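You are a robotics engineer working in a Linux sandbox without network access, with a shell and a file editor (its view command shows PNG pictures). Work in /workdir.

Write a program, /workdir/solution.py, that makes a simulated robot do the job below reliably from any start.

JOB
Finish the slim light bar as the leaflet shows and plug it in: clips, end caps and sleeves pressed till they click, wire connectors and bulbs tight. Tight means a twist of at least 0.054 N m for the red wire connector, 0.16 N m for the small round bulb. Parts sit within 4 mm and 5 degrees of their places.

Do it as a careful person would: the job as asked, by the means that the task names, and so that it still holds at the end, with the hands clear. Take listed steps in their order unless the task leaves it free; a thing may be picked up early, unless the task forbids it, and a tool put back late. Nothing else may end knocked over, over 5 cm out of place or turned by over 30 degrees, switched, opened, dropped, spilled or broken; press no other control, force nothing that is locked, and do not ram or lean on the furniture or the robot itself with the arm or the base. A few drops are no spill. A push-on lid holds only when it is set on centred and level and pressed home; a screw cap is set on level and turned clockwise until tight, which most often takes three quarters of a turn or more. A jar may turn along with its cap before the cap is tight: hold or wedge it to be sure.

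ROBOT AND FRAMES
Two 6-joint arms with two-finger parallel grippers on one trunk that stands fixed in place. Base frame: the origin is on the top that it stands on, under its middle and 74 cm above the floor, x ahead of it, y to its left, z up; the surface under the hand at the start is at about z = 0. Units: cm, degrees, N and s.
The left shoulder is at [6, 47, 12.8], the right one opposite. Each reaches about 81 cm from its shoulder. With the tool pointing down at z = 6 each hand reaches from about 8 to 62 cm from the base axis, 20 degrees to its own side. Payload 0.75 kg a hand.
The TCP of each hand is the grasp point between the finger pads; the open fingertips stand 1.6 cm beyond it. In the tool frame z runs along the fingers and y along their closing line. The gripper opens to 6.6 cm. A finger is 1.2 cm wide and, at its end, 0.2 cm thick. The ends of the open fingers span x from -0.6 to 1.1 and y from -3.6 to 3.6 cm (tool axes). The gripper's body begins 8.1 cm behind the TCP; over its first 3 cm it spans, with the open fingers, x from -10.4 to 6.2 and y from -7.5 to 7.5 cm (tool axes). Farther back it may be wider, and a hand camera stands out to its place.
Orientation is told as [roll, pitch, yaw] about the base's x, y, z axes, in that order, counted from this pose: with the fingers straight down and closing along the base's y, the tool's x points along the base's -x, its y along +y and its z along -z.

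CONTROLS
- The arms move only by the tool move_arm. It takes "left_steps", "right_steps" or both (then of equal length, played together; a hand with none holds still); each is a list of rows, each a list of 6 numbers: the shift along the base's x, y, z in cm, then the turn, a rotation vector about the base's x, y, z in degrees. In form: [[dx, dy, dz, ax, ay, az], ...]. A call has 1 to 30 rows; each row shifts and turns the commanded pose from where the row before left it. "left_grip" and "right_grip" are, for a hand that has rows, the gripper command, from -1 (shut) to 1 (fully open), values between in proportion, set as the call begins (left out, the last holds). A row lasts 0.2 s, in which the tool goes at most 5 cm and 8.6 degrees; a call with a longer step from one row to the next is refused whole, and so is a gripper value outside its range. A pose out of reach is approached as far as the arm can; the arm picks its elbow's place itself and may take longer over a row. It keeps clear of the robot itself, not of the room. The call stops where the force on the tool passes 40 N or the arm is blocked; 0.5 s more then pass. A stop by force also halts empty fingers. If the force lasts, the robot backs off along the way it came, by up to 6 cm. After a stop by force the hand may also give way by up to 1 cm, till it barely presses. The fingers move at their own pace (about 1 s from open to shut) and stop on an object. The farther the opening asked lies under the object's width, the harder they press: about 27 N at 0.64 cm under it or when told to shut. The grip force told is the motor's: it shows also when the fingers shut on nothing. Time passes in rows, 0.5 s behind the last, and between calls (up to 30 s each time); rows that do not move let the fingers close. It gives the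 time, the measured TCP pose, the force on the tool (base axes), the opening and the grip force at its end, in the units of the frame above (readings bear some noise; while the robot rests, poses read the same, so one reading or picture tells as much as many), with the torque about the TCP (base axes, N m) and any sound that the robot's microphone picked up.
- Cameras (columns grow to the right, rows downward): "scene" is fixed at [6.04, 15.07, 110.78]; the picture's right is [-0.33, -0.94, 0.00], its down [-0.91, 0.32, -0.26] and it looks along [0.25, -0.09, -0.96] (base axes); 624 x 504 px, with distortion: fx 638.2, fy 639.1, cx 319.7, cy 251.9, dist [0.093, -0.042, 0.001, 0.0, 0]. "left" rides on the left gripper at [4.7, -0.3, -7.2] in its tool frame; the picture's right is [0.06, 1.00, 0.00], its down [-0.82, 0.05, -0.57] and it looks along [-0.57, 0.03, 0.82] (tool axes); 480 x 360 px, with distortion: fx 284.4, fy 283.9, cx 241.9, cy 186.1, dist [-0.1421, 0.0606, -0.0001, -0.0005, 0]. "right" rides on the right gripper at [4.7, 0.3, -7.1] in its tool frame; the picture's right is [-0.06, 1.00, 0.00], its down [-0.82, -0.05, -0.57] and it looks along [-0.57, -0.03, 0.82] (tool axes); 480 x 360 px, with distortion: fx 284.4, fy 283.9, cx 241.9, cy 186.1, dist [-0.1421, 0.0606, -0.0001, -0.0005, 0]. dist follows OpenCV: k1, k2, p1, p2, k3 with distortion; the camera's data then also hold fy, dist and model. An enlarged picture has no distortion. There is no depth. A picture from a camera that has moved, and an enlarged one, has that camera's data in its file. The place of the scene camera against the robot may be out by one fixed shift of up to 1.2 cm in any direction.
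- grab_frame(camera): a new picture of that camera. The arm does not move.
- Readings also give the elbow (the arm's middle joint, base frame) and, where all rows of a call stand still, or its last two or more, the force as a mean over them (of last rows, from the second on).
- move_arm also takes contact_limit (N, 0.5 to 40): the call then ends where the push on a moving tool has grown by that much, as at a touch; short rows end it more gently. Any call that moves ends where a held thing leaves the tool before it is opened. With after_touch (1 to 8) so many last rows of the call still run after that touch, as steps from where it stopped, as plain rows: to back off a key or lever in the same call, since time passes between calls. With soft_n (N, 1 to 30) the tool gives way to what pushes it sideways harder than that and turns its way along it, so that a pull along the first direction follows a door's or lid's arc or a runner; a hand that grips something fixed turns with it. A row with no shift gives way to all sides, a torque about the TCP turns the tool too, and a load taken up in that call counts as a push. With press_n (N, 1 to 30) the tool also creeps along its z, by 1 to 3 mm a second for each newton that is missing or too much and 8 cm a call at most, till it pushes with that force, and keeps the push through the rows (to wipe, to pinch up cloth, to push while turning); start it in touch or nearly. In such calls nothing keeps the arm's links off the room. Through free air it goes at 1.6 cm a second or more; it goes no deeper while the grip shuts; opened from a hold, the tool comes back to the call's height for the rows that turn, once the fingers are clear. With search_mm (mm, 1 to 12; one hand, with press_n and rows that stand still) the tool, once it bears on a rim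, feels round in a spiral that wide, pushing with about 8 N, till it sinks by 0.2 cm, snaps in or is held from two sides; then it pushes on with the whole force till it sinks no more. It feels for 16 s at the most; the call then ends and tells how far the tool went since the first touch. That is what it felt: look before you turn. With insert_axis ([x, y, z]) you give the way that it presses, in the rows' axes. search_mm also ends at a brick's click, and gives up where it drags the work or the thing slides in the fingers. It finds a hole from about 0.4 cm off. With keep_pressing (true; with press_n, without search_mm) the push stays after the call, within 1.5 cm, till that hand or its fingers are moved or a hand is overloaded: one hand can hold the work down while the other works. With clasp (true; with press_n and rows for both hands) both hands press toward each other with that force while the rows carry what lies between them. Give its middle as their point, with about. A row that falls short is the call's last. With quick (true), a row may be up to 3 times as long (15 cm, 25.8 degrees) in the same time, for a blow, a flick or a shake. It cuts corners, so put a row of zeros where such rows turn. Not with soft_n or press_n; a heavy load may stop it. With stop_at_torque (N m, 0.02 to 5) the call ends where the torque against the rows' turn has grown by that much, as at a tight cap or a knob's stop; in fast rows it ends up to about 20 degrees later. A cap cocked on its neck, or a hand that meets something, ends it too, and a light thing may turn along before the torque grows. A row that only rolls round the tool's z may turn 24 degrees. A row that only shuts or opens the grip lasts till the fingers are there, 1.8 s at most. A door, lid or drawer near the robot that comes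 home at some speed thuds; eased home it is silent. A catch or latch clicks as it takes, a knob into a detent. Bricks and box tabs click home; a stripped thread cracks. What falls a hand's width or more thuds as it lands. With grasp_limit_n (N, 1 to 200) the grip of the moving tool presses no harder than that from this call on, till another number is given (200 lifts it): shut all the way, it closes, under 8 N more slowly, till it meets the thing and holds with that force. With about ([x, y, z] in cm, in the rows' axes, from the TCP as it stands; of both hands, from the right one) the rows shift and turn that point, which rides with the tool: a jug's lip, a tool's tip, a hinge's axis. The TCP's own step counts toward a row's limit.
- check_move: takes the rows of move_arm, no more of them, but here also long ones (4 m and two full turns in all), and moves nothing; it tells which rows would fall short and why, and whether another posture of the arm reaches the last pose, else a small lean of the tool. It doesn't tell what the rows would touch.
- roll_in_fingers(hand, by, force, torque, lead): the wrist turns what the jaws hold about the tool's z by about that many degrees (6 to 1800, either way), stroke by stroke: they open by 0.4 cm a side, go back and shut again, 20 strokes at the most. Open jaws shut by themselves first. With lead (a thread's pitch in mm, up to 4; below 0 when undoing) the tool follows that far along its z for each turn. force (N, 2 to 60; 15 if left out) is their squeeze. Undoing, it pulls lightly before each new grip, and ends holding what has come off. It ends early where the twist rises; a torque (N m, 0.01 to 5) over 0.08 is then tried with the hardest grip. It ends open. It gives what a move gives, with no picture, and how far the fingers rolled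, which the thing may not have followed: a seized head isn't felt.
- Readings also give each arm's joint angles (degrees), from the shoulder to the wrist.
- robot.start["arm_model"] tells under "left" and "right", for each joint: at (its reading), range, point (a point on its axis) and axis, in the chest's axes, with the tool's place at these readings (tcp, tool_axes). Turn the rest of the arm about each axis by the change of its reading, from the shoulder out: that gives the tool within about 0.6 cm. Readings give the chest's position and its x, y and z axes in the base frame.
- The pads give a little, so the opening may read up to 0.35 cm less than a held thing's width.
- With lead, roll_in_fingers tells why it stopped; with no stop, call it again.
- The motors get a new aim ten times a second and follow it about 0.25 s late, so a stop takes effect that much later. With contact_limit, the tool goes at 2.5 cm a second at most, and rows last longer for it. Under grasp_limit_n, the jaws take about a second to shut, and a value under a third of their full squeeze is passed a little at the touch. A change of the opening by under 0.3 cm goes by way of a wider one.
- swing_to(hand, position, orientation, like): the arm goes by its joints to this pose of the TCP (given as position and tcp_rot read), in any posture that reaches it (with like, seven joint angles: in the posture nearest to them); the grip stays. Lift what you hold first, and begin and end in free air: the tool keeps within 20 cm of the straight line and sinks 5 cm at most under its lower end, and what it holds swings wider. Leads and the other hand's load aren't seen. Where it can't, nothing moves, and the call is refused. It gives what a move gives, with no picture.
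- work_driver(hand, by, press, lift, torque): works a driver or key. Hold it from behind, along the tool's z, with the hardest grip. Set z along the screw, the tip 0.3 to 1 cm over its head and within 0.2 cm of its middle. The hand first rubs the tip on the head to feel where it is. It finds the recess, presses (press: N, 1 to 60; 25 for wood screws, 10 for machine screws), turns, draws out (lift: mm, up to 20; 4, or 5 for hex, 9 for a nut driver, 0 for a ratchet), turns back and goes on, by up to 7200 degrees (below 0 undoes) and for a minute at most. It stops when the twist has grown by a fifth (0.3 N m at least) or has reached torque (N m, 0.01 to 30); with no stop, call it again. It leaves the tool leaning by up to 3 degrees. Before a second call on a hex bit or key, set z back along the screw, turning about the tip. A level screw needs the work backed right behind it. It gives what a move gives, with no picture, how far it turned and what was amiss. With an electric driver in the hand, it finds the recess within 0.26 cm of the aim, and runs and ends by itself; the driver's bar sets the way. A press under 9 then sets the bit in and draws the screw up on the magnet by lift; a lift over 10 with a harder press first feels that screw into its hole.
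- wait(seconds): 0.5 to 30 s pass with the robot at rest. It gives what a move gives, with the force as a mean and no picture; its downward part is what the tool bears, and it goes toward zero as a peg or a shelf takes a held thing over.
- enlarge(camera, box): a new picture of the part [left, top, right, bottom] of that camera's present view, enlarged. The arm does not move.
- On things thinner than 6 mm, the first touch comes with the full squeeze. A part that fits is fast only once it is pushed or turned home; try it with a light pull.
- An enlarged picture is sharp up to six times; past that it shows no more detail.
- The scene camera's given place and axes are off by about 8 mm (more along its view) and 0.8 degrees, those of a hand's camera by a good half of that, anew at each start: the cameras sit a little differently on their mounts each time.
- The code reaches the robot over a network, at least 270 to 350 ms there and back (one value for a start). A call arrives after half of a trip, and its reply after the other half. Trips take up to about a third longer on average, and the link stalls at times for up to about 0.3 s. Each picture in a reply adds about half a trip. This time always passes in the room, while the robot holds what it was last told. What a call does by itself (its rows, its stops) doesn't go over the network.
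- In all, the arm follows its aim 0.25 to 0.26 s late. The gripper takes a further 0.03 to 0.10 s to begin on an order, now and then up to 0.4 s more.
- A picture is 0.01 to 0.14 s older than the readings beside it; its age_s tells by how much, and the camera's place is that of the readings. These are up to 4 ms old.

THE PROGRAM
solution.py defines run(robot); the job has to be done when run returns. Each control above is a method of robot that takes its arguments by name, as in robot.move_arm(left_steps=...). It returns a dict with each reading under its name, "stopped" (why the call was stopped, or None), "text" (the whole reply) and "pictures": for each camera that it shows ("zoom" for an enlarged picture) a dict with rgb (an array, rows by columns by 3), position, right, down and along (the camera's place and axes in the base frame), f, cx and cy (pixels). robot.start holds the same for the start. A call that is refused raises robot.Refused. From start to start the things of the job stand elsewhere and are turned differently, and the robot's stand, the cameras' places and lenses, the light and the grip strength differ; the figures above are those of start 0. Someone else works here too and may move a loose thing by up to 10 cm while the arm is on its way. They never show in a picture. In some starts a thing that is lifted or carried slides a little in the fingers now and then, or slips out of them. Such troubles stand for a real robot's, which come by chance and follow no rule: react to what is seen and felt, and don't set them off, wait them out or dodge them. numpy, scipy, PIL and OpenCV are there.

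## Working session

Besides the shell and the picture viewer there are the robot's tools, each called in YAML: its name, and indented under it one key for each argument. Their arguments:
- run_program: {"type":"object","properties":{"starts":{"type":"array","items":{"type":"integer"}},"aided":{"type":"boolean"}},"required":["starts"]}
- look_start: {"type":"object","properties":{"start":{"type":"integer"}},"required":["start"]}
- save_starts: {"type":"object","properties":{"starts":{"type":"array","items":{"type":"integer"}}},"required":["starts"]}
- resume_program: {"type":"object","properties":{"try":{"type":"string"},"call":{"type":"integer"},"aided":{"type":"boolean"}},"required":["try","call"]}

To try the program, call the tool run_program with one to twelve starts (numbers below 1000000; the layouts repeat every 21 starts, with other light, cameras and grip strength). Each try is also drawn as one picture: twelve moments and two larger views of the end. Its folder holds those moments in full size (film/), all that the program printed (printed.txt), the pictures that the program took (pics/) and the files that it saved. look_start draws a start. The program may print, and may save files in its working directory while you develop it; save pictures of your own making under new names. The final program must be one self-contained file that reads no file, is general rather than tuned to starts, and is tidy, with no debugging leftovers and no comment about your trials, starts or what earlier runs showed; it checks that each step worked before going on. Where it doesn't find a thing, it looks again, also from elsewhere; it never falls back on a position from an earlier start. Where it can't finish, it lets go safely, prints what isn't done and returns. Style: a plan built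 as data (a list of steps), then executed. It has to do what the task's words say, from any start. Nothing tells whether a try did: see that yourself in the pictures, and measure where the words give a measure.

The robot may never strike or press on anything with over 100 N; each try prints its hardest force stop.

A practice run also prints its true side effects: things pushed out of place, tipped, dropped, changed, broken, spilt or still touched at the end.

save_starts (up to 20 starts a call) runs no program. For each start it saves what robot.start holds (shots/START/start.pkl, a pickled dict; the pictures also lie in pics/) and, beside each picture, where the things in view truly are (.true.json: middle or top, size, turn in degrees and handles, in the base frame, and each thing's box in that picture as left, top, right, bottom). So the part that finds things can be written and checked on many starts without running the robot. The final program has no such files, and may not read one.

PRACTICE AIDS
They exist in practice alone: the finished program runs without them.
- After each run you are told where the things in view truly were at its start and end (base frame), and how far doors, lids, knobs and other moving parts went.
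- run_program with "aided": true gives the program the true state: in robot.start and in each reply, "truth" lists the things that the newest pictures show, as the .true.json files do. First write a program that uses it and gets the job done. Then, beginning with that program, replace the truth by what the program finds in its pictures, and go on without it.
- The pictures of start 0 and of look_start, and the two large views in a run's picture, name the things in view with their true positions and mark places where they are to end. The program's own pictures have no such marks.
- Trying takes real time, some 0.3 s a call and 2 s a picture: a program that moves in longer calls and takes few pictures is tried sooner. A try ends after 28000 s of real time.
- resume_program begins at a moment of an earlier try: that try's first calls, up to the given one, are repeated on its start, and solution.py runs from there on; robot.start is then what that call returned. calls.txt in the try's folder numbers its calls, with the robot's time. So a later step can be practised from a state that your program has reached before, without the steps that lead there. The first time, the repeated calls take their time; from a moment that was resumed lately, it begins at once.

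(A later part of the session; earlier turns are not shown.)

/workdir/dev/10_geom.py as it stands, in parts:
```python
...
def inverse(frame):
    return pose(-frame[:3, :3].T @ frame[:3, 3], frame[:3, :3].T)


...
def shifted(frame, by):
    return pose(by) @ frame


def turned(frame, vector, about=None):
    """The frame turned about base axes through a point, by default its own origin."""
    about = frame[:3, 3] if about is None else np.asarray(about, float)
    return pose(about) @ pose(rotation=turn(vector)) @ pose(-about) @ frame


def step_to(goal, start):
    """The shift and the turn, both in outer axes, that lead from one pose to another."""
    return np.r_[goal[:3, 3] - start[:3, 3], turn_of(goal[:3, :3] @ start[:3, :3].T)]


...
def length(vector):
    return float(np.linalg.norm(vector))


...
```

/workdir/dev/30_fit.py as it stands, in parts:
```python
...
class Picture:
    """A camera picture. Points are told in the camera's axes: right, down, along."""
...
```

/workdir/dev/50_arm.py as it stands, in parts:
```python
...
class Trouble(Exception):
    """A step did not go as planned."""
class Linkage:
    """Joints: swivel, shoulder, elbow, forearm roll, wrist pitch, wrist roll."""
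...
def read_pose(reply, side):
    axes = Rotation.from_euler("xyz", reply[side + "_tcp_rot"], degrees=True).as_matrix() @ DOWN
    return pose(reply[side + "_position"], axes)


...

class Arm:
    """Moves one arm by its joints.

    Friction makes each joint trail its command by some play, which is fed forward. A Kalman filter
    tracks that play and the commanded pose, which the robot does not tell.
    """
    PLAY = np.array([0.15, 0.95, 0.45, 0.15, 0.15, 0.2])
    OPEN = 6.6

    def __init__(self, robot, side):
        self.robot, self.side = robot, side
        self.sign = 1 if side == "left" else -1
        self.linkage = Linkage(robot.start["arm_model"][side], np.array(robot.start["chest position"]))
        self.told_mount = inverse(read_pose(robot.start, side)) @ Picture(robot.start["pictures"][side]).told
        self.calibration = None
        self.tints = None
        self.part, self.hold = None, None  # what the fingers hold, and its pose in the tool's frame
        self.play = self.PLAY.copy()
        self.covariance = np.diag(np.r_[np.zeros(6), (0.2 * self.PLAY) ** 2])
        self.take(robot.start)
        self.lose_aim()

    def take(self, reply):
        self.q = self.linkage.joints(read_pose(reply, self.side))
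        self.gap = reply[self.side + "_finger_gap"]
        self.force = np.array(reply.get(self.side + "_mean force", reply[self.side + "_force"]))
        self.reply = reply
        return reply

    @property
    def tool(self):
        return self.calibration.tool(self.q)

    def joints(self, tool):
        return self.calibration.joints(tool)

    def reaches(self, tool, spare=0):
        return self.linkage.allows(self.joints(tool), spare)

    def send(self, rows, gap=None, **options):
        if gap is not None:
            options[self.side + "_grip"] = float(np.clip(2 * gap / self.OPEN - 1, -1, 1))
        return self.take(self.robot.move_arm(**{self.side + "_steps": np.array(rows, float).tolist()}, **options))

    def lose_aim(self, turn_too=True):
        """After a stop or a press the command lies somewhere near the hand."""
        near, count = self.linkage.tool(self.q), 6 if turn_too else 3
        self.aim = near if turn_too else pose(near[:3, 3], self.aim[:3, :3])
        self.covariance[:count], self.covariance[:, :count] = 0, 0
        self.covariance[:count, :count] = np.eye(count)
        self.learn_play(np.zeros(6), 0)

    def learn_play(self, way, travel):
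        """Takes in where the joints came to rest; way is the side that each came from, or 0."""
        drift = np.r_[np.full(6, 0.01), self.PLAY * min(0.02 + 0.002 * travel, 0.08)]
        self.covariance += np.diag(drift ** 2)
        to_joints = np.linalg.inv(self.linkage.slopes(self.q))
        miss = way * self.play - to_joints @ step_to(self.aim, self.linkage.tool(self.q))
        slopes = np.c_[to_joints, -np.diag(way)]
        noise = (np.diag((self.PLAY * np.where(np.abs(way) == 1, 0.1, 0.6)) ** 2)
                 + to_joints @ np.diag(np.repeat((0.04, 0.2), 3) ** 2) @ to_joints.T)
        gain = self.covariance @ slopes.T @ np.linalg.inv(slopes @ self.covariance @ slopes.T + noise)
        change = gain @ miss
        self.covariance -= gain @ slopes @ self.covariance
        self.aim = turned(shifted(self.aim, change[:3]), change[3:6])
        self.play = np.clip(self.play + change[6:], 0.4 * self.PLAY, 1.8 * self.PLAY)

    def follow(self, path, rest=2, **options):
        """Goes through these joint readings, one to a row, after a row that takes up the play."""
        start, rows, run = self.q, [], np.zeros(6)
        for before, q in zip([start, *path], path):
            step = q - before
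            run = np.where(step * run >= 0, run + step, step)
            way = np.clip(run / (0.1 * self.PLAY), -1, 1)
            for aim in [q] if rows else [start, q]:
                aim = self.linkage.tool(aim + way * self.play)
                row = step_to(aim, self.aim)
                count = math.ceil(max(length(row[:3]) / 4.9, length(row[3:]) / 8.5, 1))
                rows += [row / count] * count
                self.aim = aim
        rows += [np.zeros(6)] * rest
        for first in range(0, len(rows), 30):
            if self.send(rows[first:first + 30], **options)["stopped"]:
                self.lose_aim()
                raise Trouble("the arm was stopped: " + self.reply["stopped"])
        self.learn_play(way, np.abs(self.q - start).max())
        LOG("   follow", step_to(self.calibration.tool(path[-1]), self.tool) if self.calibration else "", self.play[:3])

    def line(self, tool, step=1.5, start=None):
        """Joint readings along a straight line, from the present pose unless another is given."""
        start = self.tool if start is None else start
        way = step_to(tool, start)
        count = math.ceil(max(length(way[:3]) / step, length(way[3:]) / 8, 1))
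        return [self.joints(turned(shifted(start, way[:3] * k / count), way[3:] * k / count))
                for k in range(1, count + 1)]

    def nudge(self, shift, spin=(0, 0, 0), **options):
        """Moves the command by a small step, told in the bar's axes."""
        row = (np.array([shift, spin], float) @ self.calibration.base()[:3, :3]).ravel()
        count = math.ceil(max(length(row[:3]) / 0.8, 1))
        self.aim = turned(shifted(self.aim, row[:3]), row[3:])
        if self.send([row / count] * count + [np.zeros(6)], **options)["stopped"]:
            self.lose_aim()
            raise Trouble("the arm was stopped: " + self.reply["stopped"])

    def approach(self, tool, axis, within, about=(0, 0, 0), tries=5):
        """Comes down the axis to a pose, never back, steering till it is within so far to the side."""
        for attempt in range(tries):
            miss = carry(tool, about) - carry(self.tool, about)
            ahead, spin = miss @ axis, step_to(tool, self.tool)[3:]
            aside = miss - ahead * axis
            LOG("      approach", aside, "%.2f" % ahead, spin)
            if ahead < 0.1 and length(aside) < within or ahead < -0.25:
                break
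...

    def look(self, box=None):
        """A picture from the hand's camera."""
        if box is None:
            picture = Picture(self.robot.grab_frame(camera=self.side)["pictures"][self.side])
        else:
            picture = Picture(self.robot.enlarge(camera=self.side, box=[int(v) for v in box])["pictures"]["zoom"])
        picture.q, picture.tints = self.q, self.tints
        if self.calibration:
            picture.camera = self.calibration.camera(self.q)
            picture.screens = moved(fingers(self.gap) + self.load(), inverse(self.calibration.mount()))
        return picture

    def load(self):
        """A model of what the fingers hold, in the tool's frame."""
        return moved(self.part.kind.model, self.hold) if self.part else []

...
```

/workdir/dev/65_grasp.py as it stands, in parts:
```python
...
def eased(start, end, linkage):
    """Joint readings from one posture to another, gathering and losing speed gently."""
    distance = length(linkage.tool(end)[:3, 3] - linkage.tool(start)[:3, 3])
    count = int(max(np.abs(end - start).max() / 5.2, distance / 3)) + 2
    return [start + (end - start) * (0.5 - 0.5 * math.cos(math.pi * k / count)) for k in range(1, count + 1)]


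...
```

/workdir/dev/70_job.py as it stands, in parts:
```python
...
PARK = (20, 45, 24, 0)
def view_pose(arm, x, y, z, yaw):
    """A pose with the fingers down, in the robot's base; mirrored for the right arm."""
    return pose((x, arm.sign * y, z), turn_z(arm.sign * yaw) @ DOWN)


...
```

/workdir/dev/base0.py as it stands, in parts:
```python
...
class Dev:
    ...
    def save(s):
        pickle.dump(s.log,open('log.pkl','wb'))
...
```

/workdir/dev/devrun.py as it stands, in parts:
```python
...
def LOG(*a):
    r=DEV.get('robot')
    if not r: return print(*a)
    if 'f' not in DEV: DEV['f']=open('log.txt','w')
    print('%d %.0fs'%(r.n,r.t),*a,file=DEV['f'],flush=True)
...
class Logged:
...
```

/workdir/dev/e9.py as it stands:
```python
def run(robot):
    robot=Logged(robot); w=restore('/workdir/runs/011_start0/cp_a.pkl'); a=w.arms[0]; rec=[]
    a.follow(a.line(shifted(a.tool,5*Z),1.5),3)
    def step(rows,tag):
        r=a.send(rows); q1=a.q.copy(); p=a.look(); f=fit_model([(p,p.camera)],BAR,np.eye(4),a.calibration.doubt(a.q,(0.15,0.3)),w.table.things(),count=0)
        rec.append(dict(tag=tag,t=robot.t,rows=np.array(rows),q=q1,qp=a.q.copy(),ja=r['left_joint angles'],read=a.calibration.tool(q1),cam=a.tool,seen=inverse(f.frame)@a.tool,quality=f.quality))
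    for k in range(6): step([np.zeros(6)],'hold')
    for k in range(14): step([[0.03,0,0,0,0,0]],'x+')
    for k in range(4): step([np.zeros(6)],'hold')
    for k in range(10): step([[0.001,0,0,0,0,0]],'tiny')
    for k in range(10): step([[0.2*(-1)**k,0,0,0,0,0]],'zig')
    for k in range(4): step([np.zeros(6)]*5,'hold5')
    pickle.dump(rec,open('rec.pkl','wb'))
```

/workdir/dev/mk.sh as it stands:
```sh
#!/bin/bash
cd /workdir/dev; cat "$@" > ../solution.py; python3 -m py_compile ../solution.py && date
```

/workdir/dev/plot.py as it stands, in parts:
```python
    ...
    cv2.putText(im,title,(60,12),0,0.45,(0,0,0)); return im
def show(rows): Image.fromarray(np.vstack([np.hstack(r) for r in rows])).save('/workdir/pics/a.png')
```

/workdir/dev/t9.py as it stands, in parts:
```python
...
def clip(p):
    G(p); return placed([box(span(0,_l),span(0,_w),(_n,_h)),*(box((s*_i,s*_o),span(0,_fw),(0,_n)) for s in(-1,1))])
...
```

```bash
cd /workdir/dev; python3 - <<'EOF'
s=open('50_arm.py').read()
i=s.index('class Arm:')
new='''class Arm:
    """Moves one arm by its joints.

    The joints are soft and rub, so each comes to rest short of its command. That is fed forward, and
    what is still missed corrects the estimate of the commanded pose, which the robot does not tell.
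    """
    OPEN = 6.6
    GIVE = np.array([0.3, 0.43, 0.21, 2.0, 1.2, 2.0])  # degrees that each joint yields to 1 N m
    LEARNING = np.array([0.6, 0.6, 0.6, 0.4, 0.4, 0.4])

    def __init__(self, robot, side):
        self.robot, self.side = robot, side
        self.sign = 1 if side == "left" else -1
        self.linkage = Linkage(robot.start["arm_model"][side], np.array(robot.start["chest position"]))
        self.told_mount = inverse(read_pose(robot.start, side)) @ Picture(robot.start["pictures"][side]).told
        self.calibration = None
        self.tints = None
        self.part, self.hold = None, None  # what the fingers hold, and its pose in the tool's frame
        self.clicked = False
        self.take(robot.start)
        self.find_aim()

    def take(self, reply):
        self.q = self.linkage.joints(read_pose(reply, self.side))
        self.gap = reply[self.side + "_finger_gap"]
        self.force = np.array(reply.get(self.side + "_mean force", reply[self.side + "_force"]))
        self.clicked |= bool(reply.get("heard"))
        self.reply = reply
        return reply

    @property
    def tool(self):
        return self.calibration.tool(self.q)

    @property
    def held(self):
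        return self.tool @ self.hold

    def joints(self, tool):
        return self.calibration.joints(tool)

    def sag(self, q):
        """How far the joints' commands lie from their readings to bear the arm's weight."""
        angles = np.radians([q[1] + Linkage.CRANK, q[1] + q[2], q[3], q[4]])
        (upper, fore, roll, pitch), (_, fore_up, roll_up, pitch_up) = np.sin(angles), np.cos(angles)
        return np.array([0, -1.1 * upper - 0.68 * fore, -0.34 * fore, 2 * fore * roll * pitch,
                         -fore_up * pitch - fore * roll_up * pitch_up, 0])

    def play(self, q):
        """How far friction keeps each joint behind its command."""
        return np.array([0.13, 0.76 + 0.63 * math.sin(math.radians(q[1] + Linkage.CRANK)), 0.39, 0.1, 0.17, 0.22])

    def strain(self, q, force, at=0):
        """How far the joints yield when the hand pushes with this force, so far back from the TCP."""
        slopes = self.linkage.slopes(q)
        lever = slopes[:3] + np.cross(np.radians(slopes[3:].T), -at * self.linkage.tool(q)[:3, 2]).T
        return self.GIVE * np.degrees(force @ lever) / 100

    def find_aim(self):
        """Reckons the commanded pose from the motors' load."""
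        self.aim = self.linkage.tool(self.q + self.sag(self.q) + self.strain(self.q, -self.force, self.linkage.hand))

    def send(self, rows, gap=None, **options):
        if gap is not None:
            options[self.side + "_grip"] = float(np.clip(2 * gap / self.OPEN - 1, -1, 1))
        self.take(self.robot.move_arm(**{self.side + "_steps": np.array(rows, float).tolist()}, **options))
        if self.reply["stopped"]:
            self.find_aim()
            raise Trouble("the arm was stopped: " + self.reply["stopped"])

    def command(self, aims, **options):
        """Sends these joint commands, one to a row where they lie near enough."""
        rows = []
        for q in aims:
            aim = self.linkage.tool(q)
            row = step_to(aim, self.aim)
            count = math.ceil(max(length(row[:3]) / 4.9, length(row[3:]) / 8.5, 1))
            rows += [row / count] * count
            self.aim = aim
        for first in range(0, len(rows), 30):
            self.send(rows[first:first + 30], **options)

    def follow(self, path, settle=True, **options):
        """Goes through these joint readings. At the end the joints are unloaded, so that they do not creep on."""
        aims, run, end = [], np.zeros(6), path[-1]
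        for before, q in zip([self.q, *path], path):
            run = np.where((q - before) * run >= 0, run + q - before, q - before)
            lead = self.sag(q) + np.clip(run / 0.03, -1, 1) * self.play(q)
            aims += [q + lead] if aims else [before + lead, q + lead]
        self.command(aims + aims[-1:] * 2 + [end + self.sag(end)] * settle, **options)
        miss = step_to(self.linkage.tool(end + self.LEARNING * (self.q - end)), self.linkage.tool(end))
        self.aim = turned(shifted(self.aim, miss[:3]), miss[3:])
        LOG("   follow", step_to(self.tool, self.calibration.tool(end)) if self.calibration else "", self.force)

    def line(self, tool, step=1.5, start=None):
        """Joint readings along a straight line, from the present pose unless another is given."""
        start = self.tool if start is None else start
        way = step_to(tool, start)
        count = math.ceil(max(length(way[:3]) / step, length(way[3:]) / 8, 1))
        return [self.joints(turned(shifted(start, way[:3] * k / count), way[3:] * k / count))
                for k in range(1, count + 1)]

    def grip(self, gap, **options):
        self.send([np.zeros(6)], gap, **options)

'''
j=s.index('    def look(self, box=None):')
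open('50_arm.py','w').write(s[:i]+new+s[j:])
EOF
cat > e10.py <<'EOF'
def run(robot):
    robot=Logged(robot); rec=[]
    for side in ('left','right'):
        a=Arm(robot,side); L=a.linkage
        def line(T,step=0.8):
            S=L.tool(a.q); way=step_to(T,S); n=math.ceil(max(length(way[:3])/step,1))
            return [L.joints(turned(shifted(S,way[:3]*k/n),way[3:]*k/n)) for k in range(1,n+1)]
        for i,(x,y,yaw) in enumerate([(36,4,-60),(36,20,0),(25,30,40),(46,20,-30),(20,8,-90),(36,10,-10),(38,0,-90),(30,20,0)]):
            T=view_pose(a,x,y,7,yaw); a.follow(eased(a.q,L.joints(shifted(T,6*Z)),L))
            rec.append((side,i,6,step_to(L.tool(a.q),shifted(T,6*Z)),a.force))
            for h in (3,1.5,0.7,0.7,0.7,0):
                a.follow(line(shifted(T,h*Z)),settle=i%2==0 or True); rec.append((side,i,h,step_to(L.tool(a.q),shifted(T,h*Z)),a.force))
            q=a.q; robot.wait(seconds=3); a.grip(6.6); rec.append((side,i,'creep',step_to(L.tool(a.q),L.tool(q)),a.force))
            a.follow(line(shifted(T,5*Z),2)); rec.append((side,i,'up',step_to(L.tool(a.q),shifted(T,5*Z)),a.force))
        a.follow(eased(a.q,L.joints(view_pose(a,*PARK)),L))
    pickle.dump(rec,open('rec.pkl','wb'))
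EOF
sed -i 's/T=view_pose(a,x,y,7,yaw)/T=view_pose(a,x,y,15,yaw)/' e10.py
./mk.sh [0-9]*.py devrun.py e10.py
```

```text
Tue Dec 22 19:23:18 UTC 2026
```

run_program:
  starts: [0]

```text
start 0: the program ran to its end; ended at 395 s after 162 calls; force stops 0; side effects: none; picture: runs/018_start0/film.png
truly, at the start (base frame, cm): brass cover middle [22.2, 0.8, 2.2], turned 91.0 degrees; yellow cord clip middle [18.5, 34.2, 1.0], turned 158.0 degrees; red wire connector middle [15.9, 13.4, 1.2], turned -175.0 degrees; black end cap middle [42.7, 33.4, 2.7], turned 101.0 degrees; yellow cord clip middle [30.3, 26.0, 1.9], turned -90.0 degrees; red wire connector middle [29.8, 23.0, 2.1], turned 94.0 degrees; brass sleeve middle [48.2, -7.4, 2.0], turned -109.0 degrees; small round bulb middle [43.3, 40.5, 4.0], turned -109.0 degrees; brass sleeve middle [45.8, -15.2, 2.0], turned -90.0 degrees; small round bulb middle [48.0, 23.2, 4.9], turned -160.0 degrees; brass sleeve middle [45.8, -23.5, 2.0], turned -90.0 degrees; small round bulb middle [46.7, 14.3, 4.9], turned 106.0 degrees; brass sleeve middle [45.8, -31.8, 2.0], turned -90.0 degrees; small round bulb middle [49.2, 5.2, 4.9], turned -11.0 degrees; light bar plug middle [23.6, -32.9, 1.7], turned 180.0 degrees; light bar kit board middle [36.3, -3.5, 1.2], turned -90.0 degrees
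truly, at the end (base frame, cm): brass cover middle [22.2, 0.8, 2.2], turned 91.0 degrees; yellow cord clip middle [18.5, 34.2, 1.0], turned 158.0 degrees; red wire connector middle [15.9, 13.4, 1.2], turned -175.0 degrees; black end cap middle [42.7, 33.4, 2.7], turned 101.0 degrees; yellow cord clip middle [30.3, 26.0, 1.9], turned -90.0 degrees; red wire connector middle [29.8, 23.0, 2.1], turned 94.0 degrees; black end cap middle [50.4, -37.6, 2.7], turned 65.0 degrees; brass sleeve middle [48.2, -7.4, 2.0], turned -109.0 degrees; small round bulb middle [43.3, 40.5, 4.0], turned -109.0 degrees; brass sleeve middle [45.8, -15.2, 2.0], turned -90.0 degrees; small round bulb middle [48.0, 23.2, 4.9], turned -160.0 degrees; brass sleeve middle [45.8, -23.5, 2.0], turned -90.0 degrees; small round bulb middle [46.7, 14.3, 4.9], turned 106.0 degrees; brass sleeve middle [45.8, -31.8, 2.0], turned -90.0 degrees; small round bulb middle [49.2, 5.2, 4.9], turned -11.0 degrees; light bar plug middle [23.6, -32.9, 1.7], turned 180.0 degrees
```

```bash
cd /workdir/dev; cat > p10.py <<'EOF'
exec(open('dv.py').read())
R=[r for d in sys.argv[1:] for r in pickle.load(open(f'../runs/{d}/rec.pkl','rb'))]
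n=9
for k in range(n):
    A=np.array([r[3] for r in R[k::n]]); print(R[k][2],'mean',A.mean(0),'rms',np.sqrt((A**2).mean(0)),'max lat %.2f'%np.hypot(*A[:,:2].T).max())
for r in R[:27]: print(*r)
EOF
python3 p10.py 018_start0
```

```text
6 mean [-0.14  0.01 -0.16 -0.   -0.01  0.03] rms [0.55 0.81 0.35 0.23 0.18 0.14] max lat 2.77
3 mean [-0.07  0.02 -0.17  0.01 -0.04  0.01] rms [0.26 0.42 0.45 0.21 0.15 0.13] max lat 1.51
1.5 mean [-0.04 -0.01 -0.03 -0.04 -0.08  0.02] rms [0.18 0.24 0.14 0.18 0.15 0.12] max lat 0.85
0.7 mean [-0.04  0.01  0.05  0.15 -0.14 -0.04] rms [0.11 0.14 0.29 0.51 0.33 0.14] max lat 0.50
0.7 mean [-0.04  0.01 -0.05  0.04 -0.02  0.02] rms [0.11 0.15 0.24 0.17 0.13 0.12] max lat 0.49
0.7 mean [-0.03  0.   -0.17 -0.03  0.04 -0.05] rms [0.1  0.12 0.52 0.25 0.15 0.17] max lat 0.50
0 mean [ 0.01 -0.    0.08 -0.   -0.09  0.04] rms [0.06 0.08 0.19 0.44 0.26 0.13] max lat 0.24
creep mean [-0.01  0.02  0.07  0.06 -0.05 -0.  ] rms [0.02 0.03 0.21 0.16 0.12 0.  ] max lat 0.07
up mean [-0.18  0.03 -0.13  0.1  -0.01 -0.  ] rms [0.41 0.6  0.27 0.54 0.4  0.11] max lat 2.07
left 0 6 [ 0.04 -0.01 -0.23  0.36 -0.02  0.1 ] [-1.  -0.2 -0.5]
left 0 3 [ 0.   -0.   -0.15  0.17  0.1  -0.  ] [-8.4 11.3 -7.4]
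left 0 1.5 [ 0.02 -0.01 -0.06  0.14 -0.04 -0.  ] [-5.   7.8 -6.9]
left 0 0.7 [ 0.03 -0.01  0.   -0.09 -0.05  0.  ] [ 2.7 -3.2  0. ]
left 0 0.7 [ 0.03  0.    0.03 -0.04 -0.14  0.  ] [  7.6 -11.2   4.4]
left 0 0.7 [ 0.01  0.03  0.04  0.09  0.05 -0.  ] [-4.3  7.7 -5.2]
left 0 0 [-0.02 -0.08 -0.16  0.    0.    0.1 ] [ 2.9 -1.1 -0.8]
left 0 creep [-0.01  0.05  0.11  0.    0.   -0.  ] [-0.94  1.6  -2.46]
left 0 up [ 0.06  0.09  0.12 -0.17 -0.1   0.2 ] [-7.8 11.3 -7.6]
left 1 6 [ 0.08 -0.06 -0.1   0.1  -0.   -0.1 ] [ 3.3 -2.  -0.2]
left 1 3 [-0.02 -0.03  0.06 -0.1  -0.    0.1 ] [ 5.7 -5.3  2. ]
left 1 1.5 [-0.06  0.07  0.16 -0.1  -0.2  -0.2 ] [-3.3  2.8 -3. ]
left 1 0.7 [-0.    0.02  0.02  0.1   0.1   0.2 ] [-4.   3.3 -3.4]
left 1 0.7 [-0.   -0.1   0.05 -0.1  -0.1  -0.2 ] [ 2.1 -3.   0. ]
left 1 0.7 [0.02 0.06 0.01 0.1  0.1  0.1 ] [ 4.5 -2.7  1.4]
left 1 0 [ 0.03 -0.   -0.02  0.1   0.1  -0.1 ] [ 6.  -4.6  2.3]
left 1 creep [-0.02  0.03 -0.02  0.    0.    0.  ] [ 3.88 -3.66  0.84]
left 1 up [-0.1   0.08 -0.1   0.2   0.2  -0.1 ] [-3.2  3.5 -5.1]
left 2 6 [ 0.08 -0.06  0.04  0.    0.    0.1 ] [ 3.2 -3.2  0.9]
left 2 3 [-0.07  0.03  0.05  0.    0.   -0.2 ] [-0.6 -1.2  1. ]
left 2 1.5 [ 0.11 -0.01  0.04 -0.01 -0.14  0.1 ] [ 0.   1.2 -0.5]
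left 2 0.7 [-0.1   0.02 -0.03  0.06 -0.08 -0.2 ] [-2.1  2.4 -2.4]
left 2 0.7 [-0.09  0.02 -0.01  0.13 -0.15 -0.2 ] [-3.3  1.8 -3. ]
left 2 0.7 [ 0.02 -0.01 -0.09  0.23  0.19  0.3 ] [-0.4  2.4 -2.5]
left 2 0 [ 0.11 -0.06  0.08  0.01  0.14  0.3 ] [ 3.  -3.8  1.5]
left 2 creep [-0.01  0.03 -0.02 -0.   -0.   -0.  ] [ 1.94 -2.96  0.44]
left 2 up [-0.05  0.02 -0.11  0.15  0.13 -0.1 ] [ 0.  -0.2 -3.3]
```

```bash
cd /workdir/dev; python3 - <<'EOF'
exec(open('dv.py').read())
R=pickle.load(open('../runs/018_start0/rec.pkl','rb'))
for r in R[27:]: print(*r)
EOF
```

```text
left 3 6 [-0.07  0.04  0.14 -0.16  0.32  0.2 ] [-1.  -1.  -0.8]
left 3 3 [ 0.1  -0.08 -0.1  -0.31  0.06 -0.1 ] [14.2 -9.7  6.2]
left 3 1.5 [ 0.02 -0.04 -0.08 -0.22  0.01 -0.1 ] [ 5.5 -3.7  0.1]
left 3 0.7 [-0.07  0.01  0.09  0.05  0.09 -0.1 ] [-4.   1.9 -3.2]
left 3 0.7 [-0.04  0.07  0.01  0.05  0.09  0.2 ] [-3.7  2.3 -2.9]
left 3 0.7 [-0.05 -0.02  0.01  0.    0.   -0.2 ] [ 4.1 -2.8  1.4]
left 3 0 [ 0.02 -0.01  0.09 -0.05 -0.09  0.1 ] [ 1.8 -1.5 -0.1]
left 3 creep [ 0.01  0.01  0.04  0.    0.   -0.  ] [ 0.42 -0.59 -1.13]
left 3 up [-0.1   0.1  -0.05  0.05  0.09 -0.2 ] [-7.   4.9 -6.5]
left 4 6 [ 0.05 -0.02 -0.06 -0.1  -0.1  -0.1 ] [-0.1  2.  -4.2]
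left 4 3 [ 0.   -0.04  0.   -0.   -0.    0.2 ] [ 0.7  0.7 -1.8]
left 4 1.5 [ 0.07 -0.06  0.06 -0.1   0.1   0.1 ] [ 3.  -7.8  3.2]
left 4 0.7 [-0.06  0.09  0.03  0.1   0.    0.1 ] [-2.8  6.3 -3.6]
left 4 0.7 [-0.    0.08  0.06  0.1   0.    0.1 ] [-2.4  4.2 -2.9]
left 4 0.7 [-0.02 -0.05 -0.   -0.2   0.1  -0.3 ] [ 1.4 -6.   2.1]
left 4 0 [-0.01 -0.04  0.02 -0.1   0.1  -0.  ] [ 2.7 -6.5  2.5]
left 4 creep [ 0.    0.05 -0.03  0.1  -0.   -0.  ] [ 1.2  -4.84  1.03]
left 4 up [-0.01  0.06 -0.26  0.4   0.    0.  ] [-1.2  0.6 -2.5]
left 5 6 [-0.02 -0.01  0.17  0.08 -0.12  0.  ] [ 3.  -4.2  1.6]
left 5 3 [ 0.08 -0.05 -0.16  0.08 -0.12  0.1 ] [ 4.4 -6.8  1.8]
left 5 1.5 [0.1  0.   0.05 0.   0.   0.1 ] [ 6.3 -8.8  3. ]
left 5 0.7 [-0.03 -0.02 -0.05 -0.02 -0.1  -0.2 ] [ 6.2 -8.4  2.2]
left 5 0.7 [0.   0.06 0.05 0.02 0.1  0.1 ] [ 4.3 -5.2  2.4]
left 5 0.7 [-0.03  0.01 -0.13  0.21  0.06 -0.1 ] [-3.9  4.6 -4.6]
left 5 0 [ 0.08 -0.05  0.09 -0.13 -0.18  0.1 ] [  9.7 -12.1   4.2]
left 5 creep [-0.03  0.04 -0.04  0.12  0.08  0.  ] [ 6.66 -8.36  2.85]
left 5 up [-0.12  0.09 -0.04  0.23  0.16 -0.2 ] [-7.4  9.3 -7.4]
left 6 6 [-1.54  2.2  -0.86 -0.4  -0.    0.  ] [-1.9  2.6  0. ]
left 6 3 [-0.8   1.28 -0.97  0.4   0.1  -0.1 ] [-3.3  3.8 -4. ]
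left 6 1.5 [-0.49  0.69 -0.34 -0.4  -0.1   0.1 ] [-1.9  2.1 -1.8]
left 6 0.7 [-0.28  0.42 -0.36 -0.3  -0.2  -0.3 ] [-1.   0.5 -2. ]
left 6 0.7 [-0.27  0.38 -0.92 -0.    0.2   0.1 ] [  6.8 -10.3   0.3]
left 6 0.7 [-0.34  0.37 -0.5  -0.3  -0.3  -0.3 ] [  5.3 -10.2   0.7]
left 6 0 [-0.07  0.23  0.66 -1.3  -0.8   0.31] [-2.7  4.2 -1.8]
left 6 creep [ 0.   -0.02  0.05 -0.1  -0.1   0.  ] [ 1.79 -2.54  1.48]
left 6 up [-1.13  1.74 -0.92 -0.5  -0.4   0.  ] [-3.1  3.4 -3. ]
left 7 6 [ 0.2  -0.34 -0.08  0.4  -0.4   0.2 ] [ 5.7 -8.   4.3]
left 7 3 [ 0.05  0.01  0.02  0.3  -0.4   0.2 ] [-1.8  0.7 -3.4]
left 7 1.5 [ 0.03  0.    0.12  0.   -0.3   0.3 ] [-0.3 -0.6 -0.7]
left 7 0.7 [ 0.05 -0.01  0.05  0.2  -0.1  -0.1 ] [-0.6  0.3 -1.9]
left 7 0.7 [ 0.06 -0.04  0.05 -0.1   0.1  -0.1 ] [ 4.2 -5.2  1.9]
left 7 0.7 [ 0.04 -0.02  0.04 -0.   -0.1  -0.1 ] [ 4.1 -4.2  1.6]
left 7 0 [-0.05  0.08 -0.08  0.1   0.    0.1 ] [ 0.6 -0.4 -1.1]
left 7 creep [-0.01 -0.01  0.01  0.    0.   -0.  ] [ 0.87 -0.22 -0.52]
left 7 up [-0.05  0.04 -0.25  0.1   0.1   0.1 ] [ 2.5 -3.7  1.4]
right 0 6 [ 0.05  0.07 -0.23 -0.3   0.29  0.1 ] [ -9.8 -13.7  -9.8]
right 0 3 [-0.05 -0.   -0.14 -0.41 -0.11  0.1 ] [-1.5 -1.6 -3.6]
right 0 1.5 [-0.02 -0.03 -0.09 -0.22  0.01  0.  ] [-2.1 -5.3 -4.4]
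right 0 0.7 [-0.02 -0.01 -0.02  0.   -0.   -0.  ] [-0.3 -0.9 -2.4]
right 0 0.7 [ 0.02  0.05 -0.01  0.04 -0.14 -0.  ] [-0.2  0.  -3.3]
right 0 0.7 [-0.02  0.    0.02 -0.    0.   -0.  ] [-0.9 -0.7 -2.5]
right 0 0 [ 0.08  0.06  0.16  0.22 -0.01 -0.1 ] [ 8.5 13.3  5.1]
right 0 creep [ 0.    0.01  0.03  0.04 -0.14 -0.  ] [ 0.87  1.06 -0.87]
right 0 up [-0.05 -0.12 -0.09 -0.22  0.01  0.1 ] [ 0.6  0.5 -0.4]
right 1 6 [ 0.01  0.16  0.02 -0.2  -0.1  -0.1 ] [6.1 5.3 2.2]
right 1 3 [-0.01 -0.11  0.13 -0.1  -0.1  -0.1 ] [-3.8 -2.1 -3.5]
right 1 1.5 [-0.07 -0.09  0.05 -0.1   0.1   0.  ] [-6.8 -5.  -5.3]
right 1 0.7 [ 0.13  0.05 -0.04 -0.   -0.1  -0.  ] [9.8 7.8 3.9]
right 1 0.7 [-0.12  0.04 -0.08 -0.    0.1   0.1 ] [-0.8 -1.  -2.5]
right 1 0.7 [ 0.03 -0.08 -0.07 -0.    0.    0.  ] [ 1.4  1.5 -0.3]
right 1 0 [ 0.01 -0.03  0.07  0.1   0.   -0.  ] [-4.8 -4.7 -4.5]
right 1 creep [ 0.01  0.05  0.07  0.   -0.1   0.  ] [-2.88 -3.07 -2.58]
right 1 up [-0.09 -0.05 -0.08 -0.1   0.1   0.1 ] [-6.4 -5.4 -7.6]
right 2 6 [ 0.13  0.06  0.05 -0.12 -0.29 -0.2 ] [ 1.9  0.3 -0.4]
right 2 3 [ 0.05  0.02  0.05 -0.13 -0.15 -0.2 ] [ 1.6  0.6 -0.4]
right 2 1.5 [-0.03 -0.04  0.07 -0.06 -0.08  0.  ] [0.7 0.2 0.1]
right 2 0.7 [-0.02 -0.   -0.05 -0.    0.   -0.  ] [2.  0.  1.1]
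right 2 0.7 [-0.01  0.01 -0.04  0.   -0.    0.  ] [ 2.1  2.3 -0.4]
right 2 0.7 [ 0.03  0.02  0.06  0.21  0.09 -0.  ] [1.9 3.9 1.9]
right 2 0 [ 0.01 -0.    0.06 -0.06 -0.08  0.  ] [-2.7 -2.6 -2.1]
right 2 creep [ 0.02  0.03  0.05  0.08 -0.06  0.  ] [-1.65 -2.19 -1.73]
right 2 up [ 0.05 -0.01 -0.17 -0.18  0.41  0.  ] [ 0.7  0.6 -2.9]
right 3 6 [-0.03 -0.04  0.   -0.01  0.22 -0.1 ] [ 0.3 -0.3 -2. ]
right 3 3 [ 0.03  0.02  0.    0.14 -0.04  0.2 ] [11.6  7.3  4.5]
right 3 1.5 [-0.06 -0.01 -0.1  -0.    0.    0.2 ] [-2.8 -1.6 -4. ]
right 3 0.7 [-0.02 -0.01  0.06  0.1  -0.17 -0.1 ] [-1.9 -1.2 -2.8]
right 3 0.7 [-0.   -0.01  0.09 -0.    0.    0.  ] [1.1 0.4 0.6]
right 3 0.7 [ 0.02  0.    0.05  0.05 -0.09 -0.  ] [6.3 4.  1.3]
right 3 0 [-0.01  0.06  0.03  0.14 -0.04  0.  ] [7.9 5.  2.6]
right 3 creep [-0.02 -0.01 -0.01 -0.    0.   -0.  ] [5.73 3.5  1.4 ]
right 3 up [-0.02  0.01 -0.01 -0.1   0.17  0.  ] [ 0.6  0.3 -0.8]
right 4 6 [ 0.08  0.04 -0.06 -0.1   0.   -0.1 ] [-0.5 -1.9 -3.7]
right 4 3 [-0.08 -0.03  0.05 -0.    0.    0.1 ] [-0.2  0.7 -0.7]
right 4 1.5 [ 0.03  0.03  0.08 -0.1   0.   -0.1 ] [-0.6  1.  -1.2]
right 4 0.7 [ 0.   -0.06  0.02 -0.    0.   -0.1 ] [-0.4 -1.4 -0.3]
right 4 0.7 [ 0.01 -0.03  0.    0.1   0.    0.1 ] [-0.8  0.   0.3]
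right 4 0.7 [-0.02  0.   -0.11 -0.2  -0.    0.1 ] [-1.  -4.6 -4.4]
right 4 0 [ 0.04  0.06  0.08  0.1  -0.   -0.2 ] [1.9 5.9 2.4]
right 4 creep [ 0.   -0.03 -0.02 -0.    0.    0.  ] [1.71 4.51 1.4 ]
right 4 up [-0.04 -0.01 -0.14 -0.1  -0.    0.1 ] [1.8 5.6 1.4]
right 5 6 [-0.06  0.04  0.04 -0.1  -0.02  0.1 ] [-0.7  0.  -1.1]
right 5 3 [ 0.07  0.05 -0.    0.02 -0.1  -0.  ] [ 9.  10.3  5.9]
right 5 1.5 [ 0.01 -0.08  0.02  0.1   0.02 -0.  ] [-4.1 -3.1 -4.1]
right 5 0.7 [ 0.05 -0.07  0.03  0.03 -0.2  -0.  ] [-1.  -1.7 -2.9]
right 5 0.7 [-0.01  0.01 -0.02 -0.12  0.08  0.  ] [ 0.1 -0.2 -1.7]
right 5 0.7 [-0.    0.04 -0.06 -0.02  0.1  -0.  ] [6.9 8.7 3.8]
right 5 0 [ 0.   -0.11 -0.06 -0.2  -0.03  0.  ] [ -7.9 -10.1  -7.4]
right 5 creep [-0.    0.07  0.15  0.12 -0.08  0.  ] [-4.4  -5.71 -4.4 ]
right 5 up [-0.06 -0.02  0.   -0.03  0.2  -0.  ] [-6.6 -7.6 -7.2]
right 6 6 [-1.52 -2.32 -0.69  0.4   0.   -0.  ] [-3.9 -4.4 -0.2]
right 6 3 [-0.64 -1.05 -1.47 -0.2   0.3  -0.  ] [-1.2 -2.5 -4.4]
right 6 1.5 [-0.49 -0.64 -0.33  0.4  -0.3  -0.  ] [-2.1 -3.2 -1.9]
right 6 0.7 [-0.26 -0.31  1.09  2.   -1.2  -0.02] [-3.3 -5.7  0.1]
right 6 0.7 [-0.29 -0.4  -0.11  0.6  -0.3   0.2 ] [-2.9 -3.7  0.3]
right 6 0.7 [-0.14 -0.3  -2.   -0.8   0.4  -0.3 ] [ 5.6  8.1 -1.3]
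right 6 0 [-0.12 -0.12  0.25  1.1  -0.6  -0.01] [-2.7 -6.3 -2.4]
right 6 creep [-0.05 -0.02  0.8   0.6  -0.4  -0.01] [-2.94 -4.93  0.15]
right 6 up [-1.15 -1.62  0.23  2.   -1.4  -0.02] [-4.6 -6.9 -2.1]
right 7 6 [ 0.27  0.46 -0.76  0.1   0.1   0.3 ] [3.9 4.5 1.3]
right 7 3 [ 0.18  0.25 -0.16  0.3  -0.2  -0.1 ] [-0.5 -0.7 -1.7]
right 7 1.5 [ 0.14  0.05 -0.09  0.1  -0.3  -0.1 ] [ 0.3  1.1 -1.4]
right 7 0.7 [ 0.02  0.05  0.02  0.1  -0.3   0.2 ] [ 0.   1.2 -0.2]
right 7 0.7 [ 0.06 -0.   -0.03 -0.   -0.1  -0.  ] [ 2.3  0.9 -0.3]
right 7 0.7 [ 0.02  0.03 -0.02  0.1   0.    0.  ] [1.7 2.2 0.4]
right 7 0 [ 0.01 -0.01  0.02 -0.1   0.   -0.  ] [-0.1 -0.4 -1.6]
right 7 creep [-0.02  0.    0.02 -0.    0.    0.  ] [ 0.34  0.   -1.02]
right 7 up [-0.02  0.05 -0.17 -0.1   0.2   0.  ] [3.3 4.1 1.3]
```

```bash
cd /workdir; ls runs/016_start0/pics | tail -20; ls pics | head -50
```

```text
025_left.json
025_left.png
028_left.json
028_left.png
031_left.json
031_left.png
033_left.json
033_left.png
036_left.json
036_left.png
039_left.json
039_left.png
041_left.json
041_left.png
053_left.json
053_left.png
055_left.json
055_left.png
069_left.json
069_left.png
a.png
b.png
scenes0.png
scenes1.png
scenes2.png
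scenes3.png
scenes4.png
```

```bash
cd /workdir/dev; cat > sh.py <<'EOF'
# usage: sh.py run [n|list of picture numbers] : contact sheet of the program's pictures
import sys,glob,cv2,numpy as np,os
from PIL import Image
d='/workdir/runs/'+sys.argv[1]+'/pics/'
fs=sorted(glob.glob(d+'*.png'))
a=sys.argv[2:]
if len(a)==1 and a[0].startswith('-'): fs=fs[int(a[0]):]
elif a: fs=[f for f in fs if str(int(os.path.basename(f).split('_')[0])) in a]
n=len(fs); cols=1 if n==1 else 2 if n<=4 else 3 if n<=9 else 4
sc=min(1500/cols/480,2.2); ims=[]
for f in fs:
    im=np.array(Image.open(f).convert('RGB')); im=(255*(im/255)**0.8).astype(np.uint8); k=min(sc*480/im.shape[1],sc*360/im.shape[0]); im=cv2.resize(im,None,fx=k,fy=k,interpolation=cv2.INTER_CUBIC)
    cv2.putText(im,os.path.basename(f),(4,16),0,0.5,(255,255,0),1,cv2.LINE_AA); ims.append(im)
h=max(i.shape[0] for i in ims);w=max(i.shape[1] for i in ims);W=np.zeros((h*((n+cols-1)//cols),w*cols,3),np.uint8)
for k,i in enumerate(ims): W[k//cols*h:k//cols*h+i.shape[0],k%cols*w:k%cols*w+i.shape[1]]=i
Image.fromarray(W).save('/workdir/pics/a.png')
EOF
python3 sh.py 016_start0 39 53 55 69
```

```text
(no output)
```

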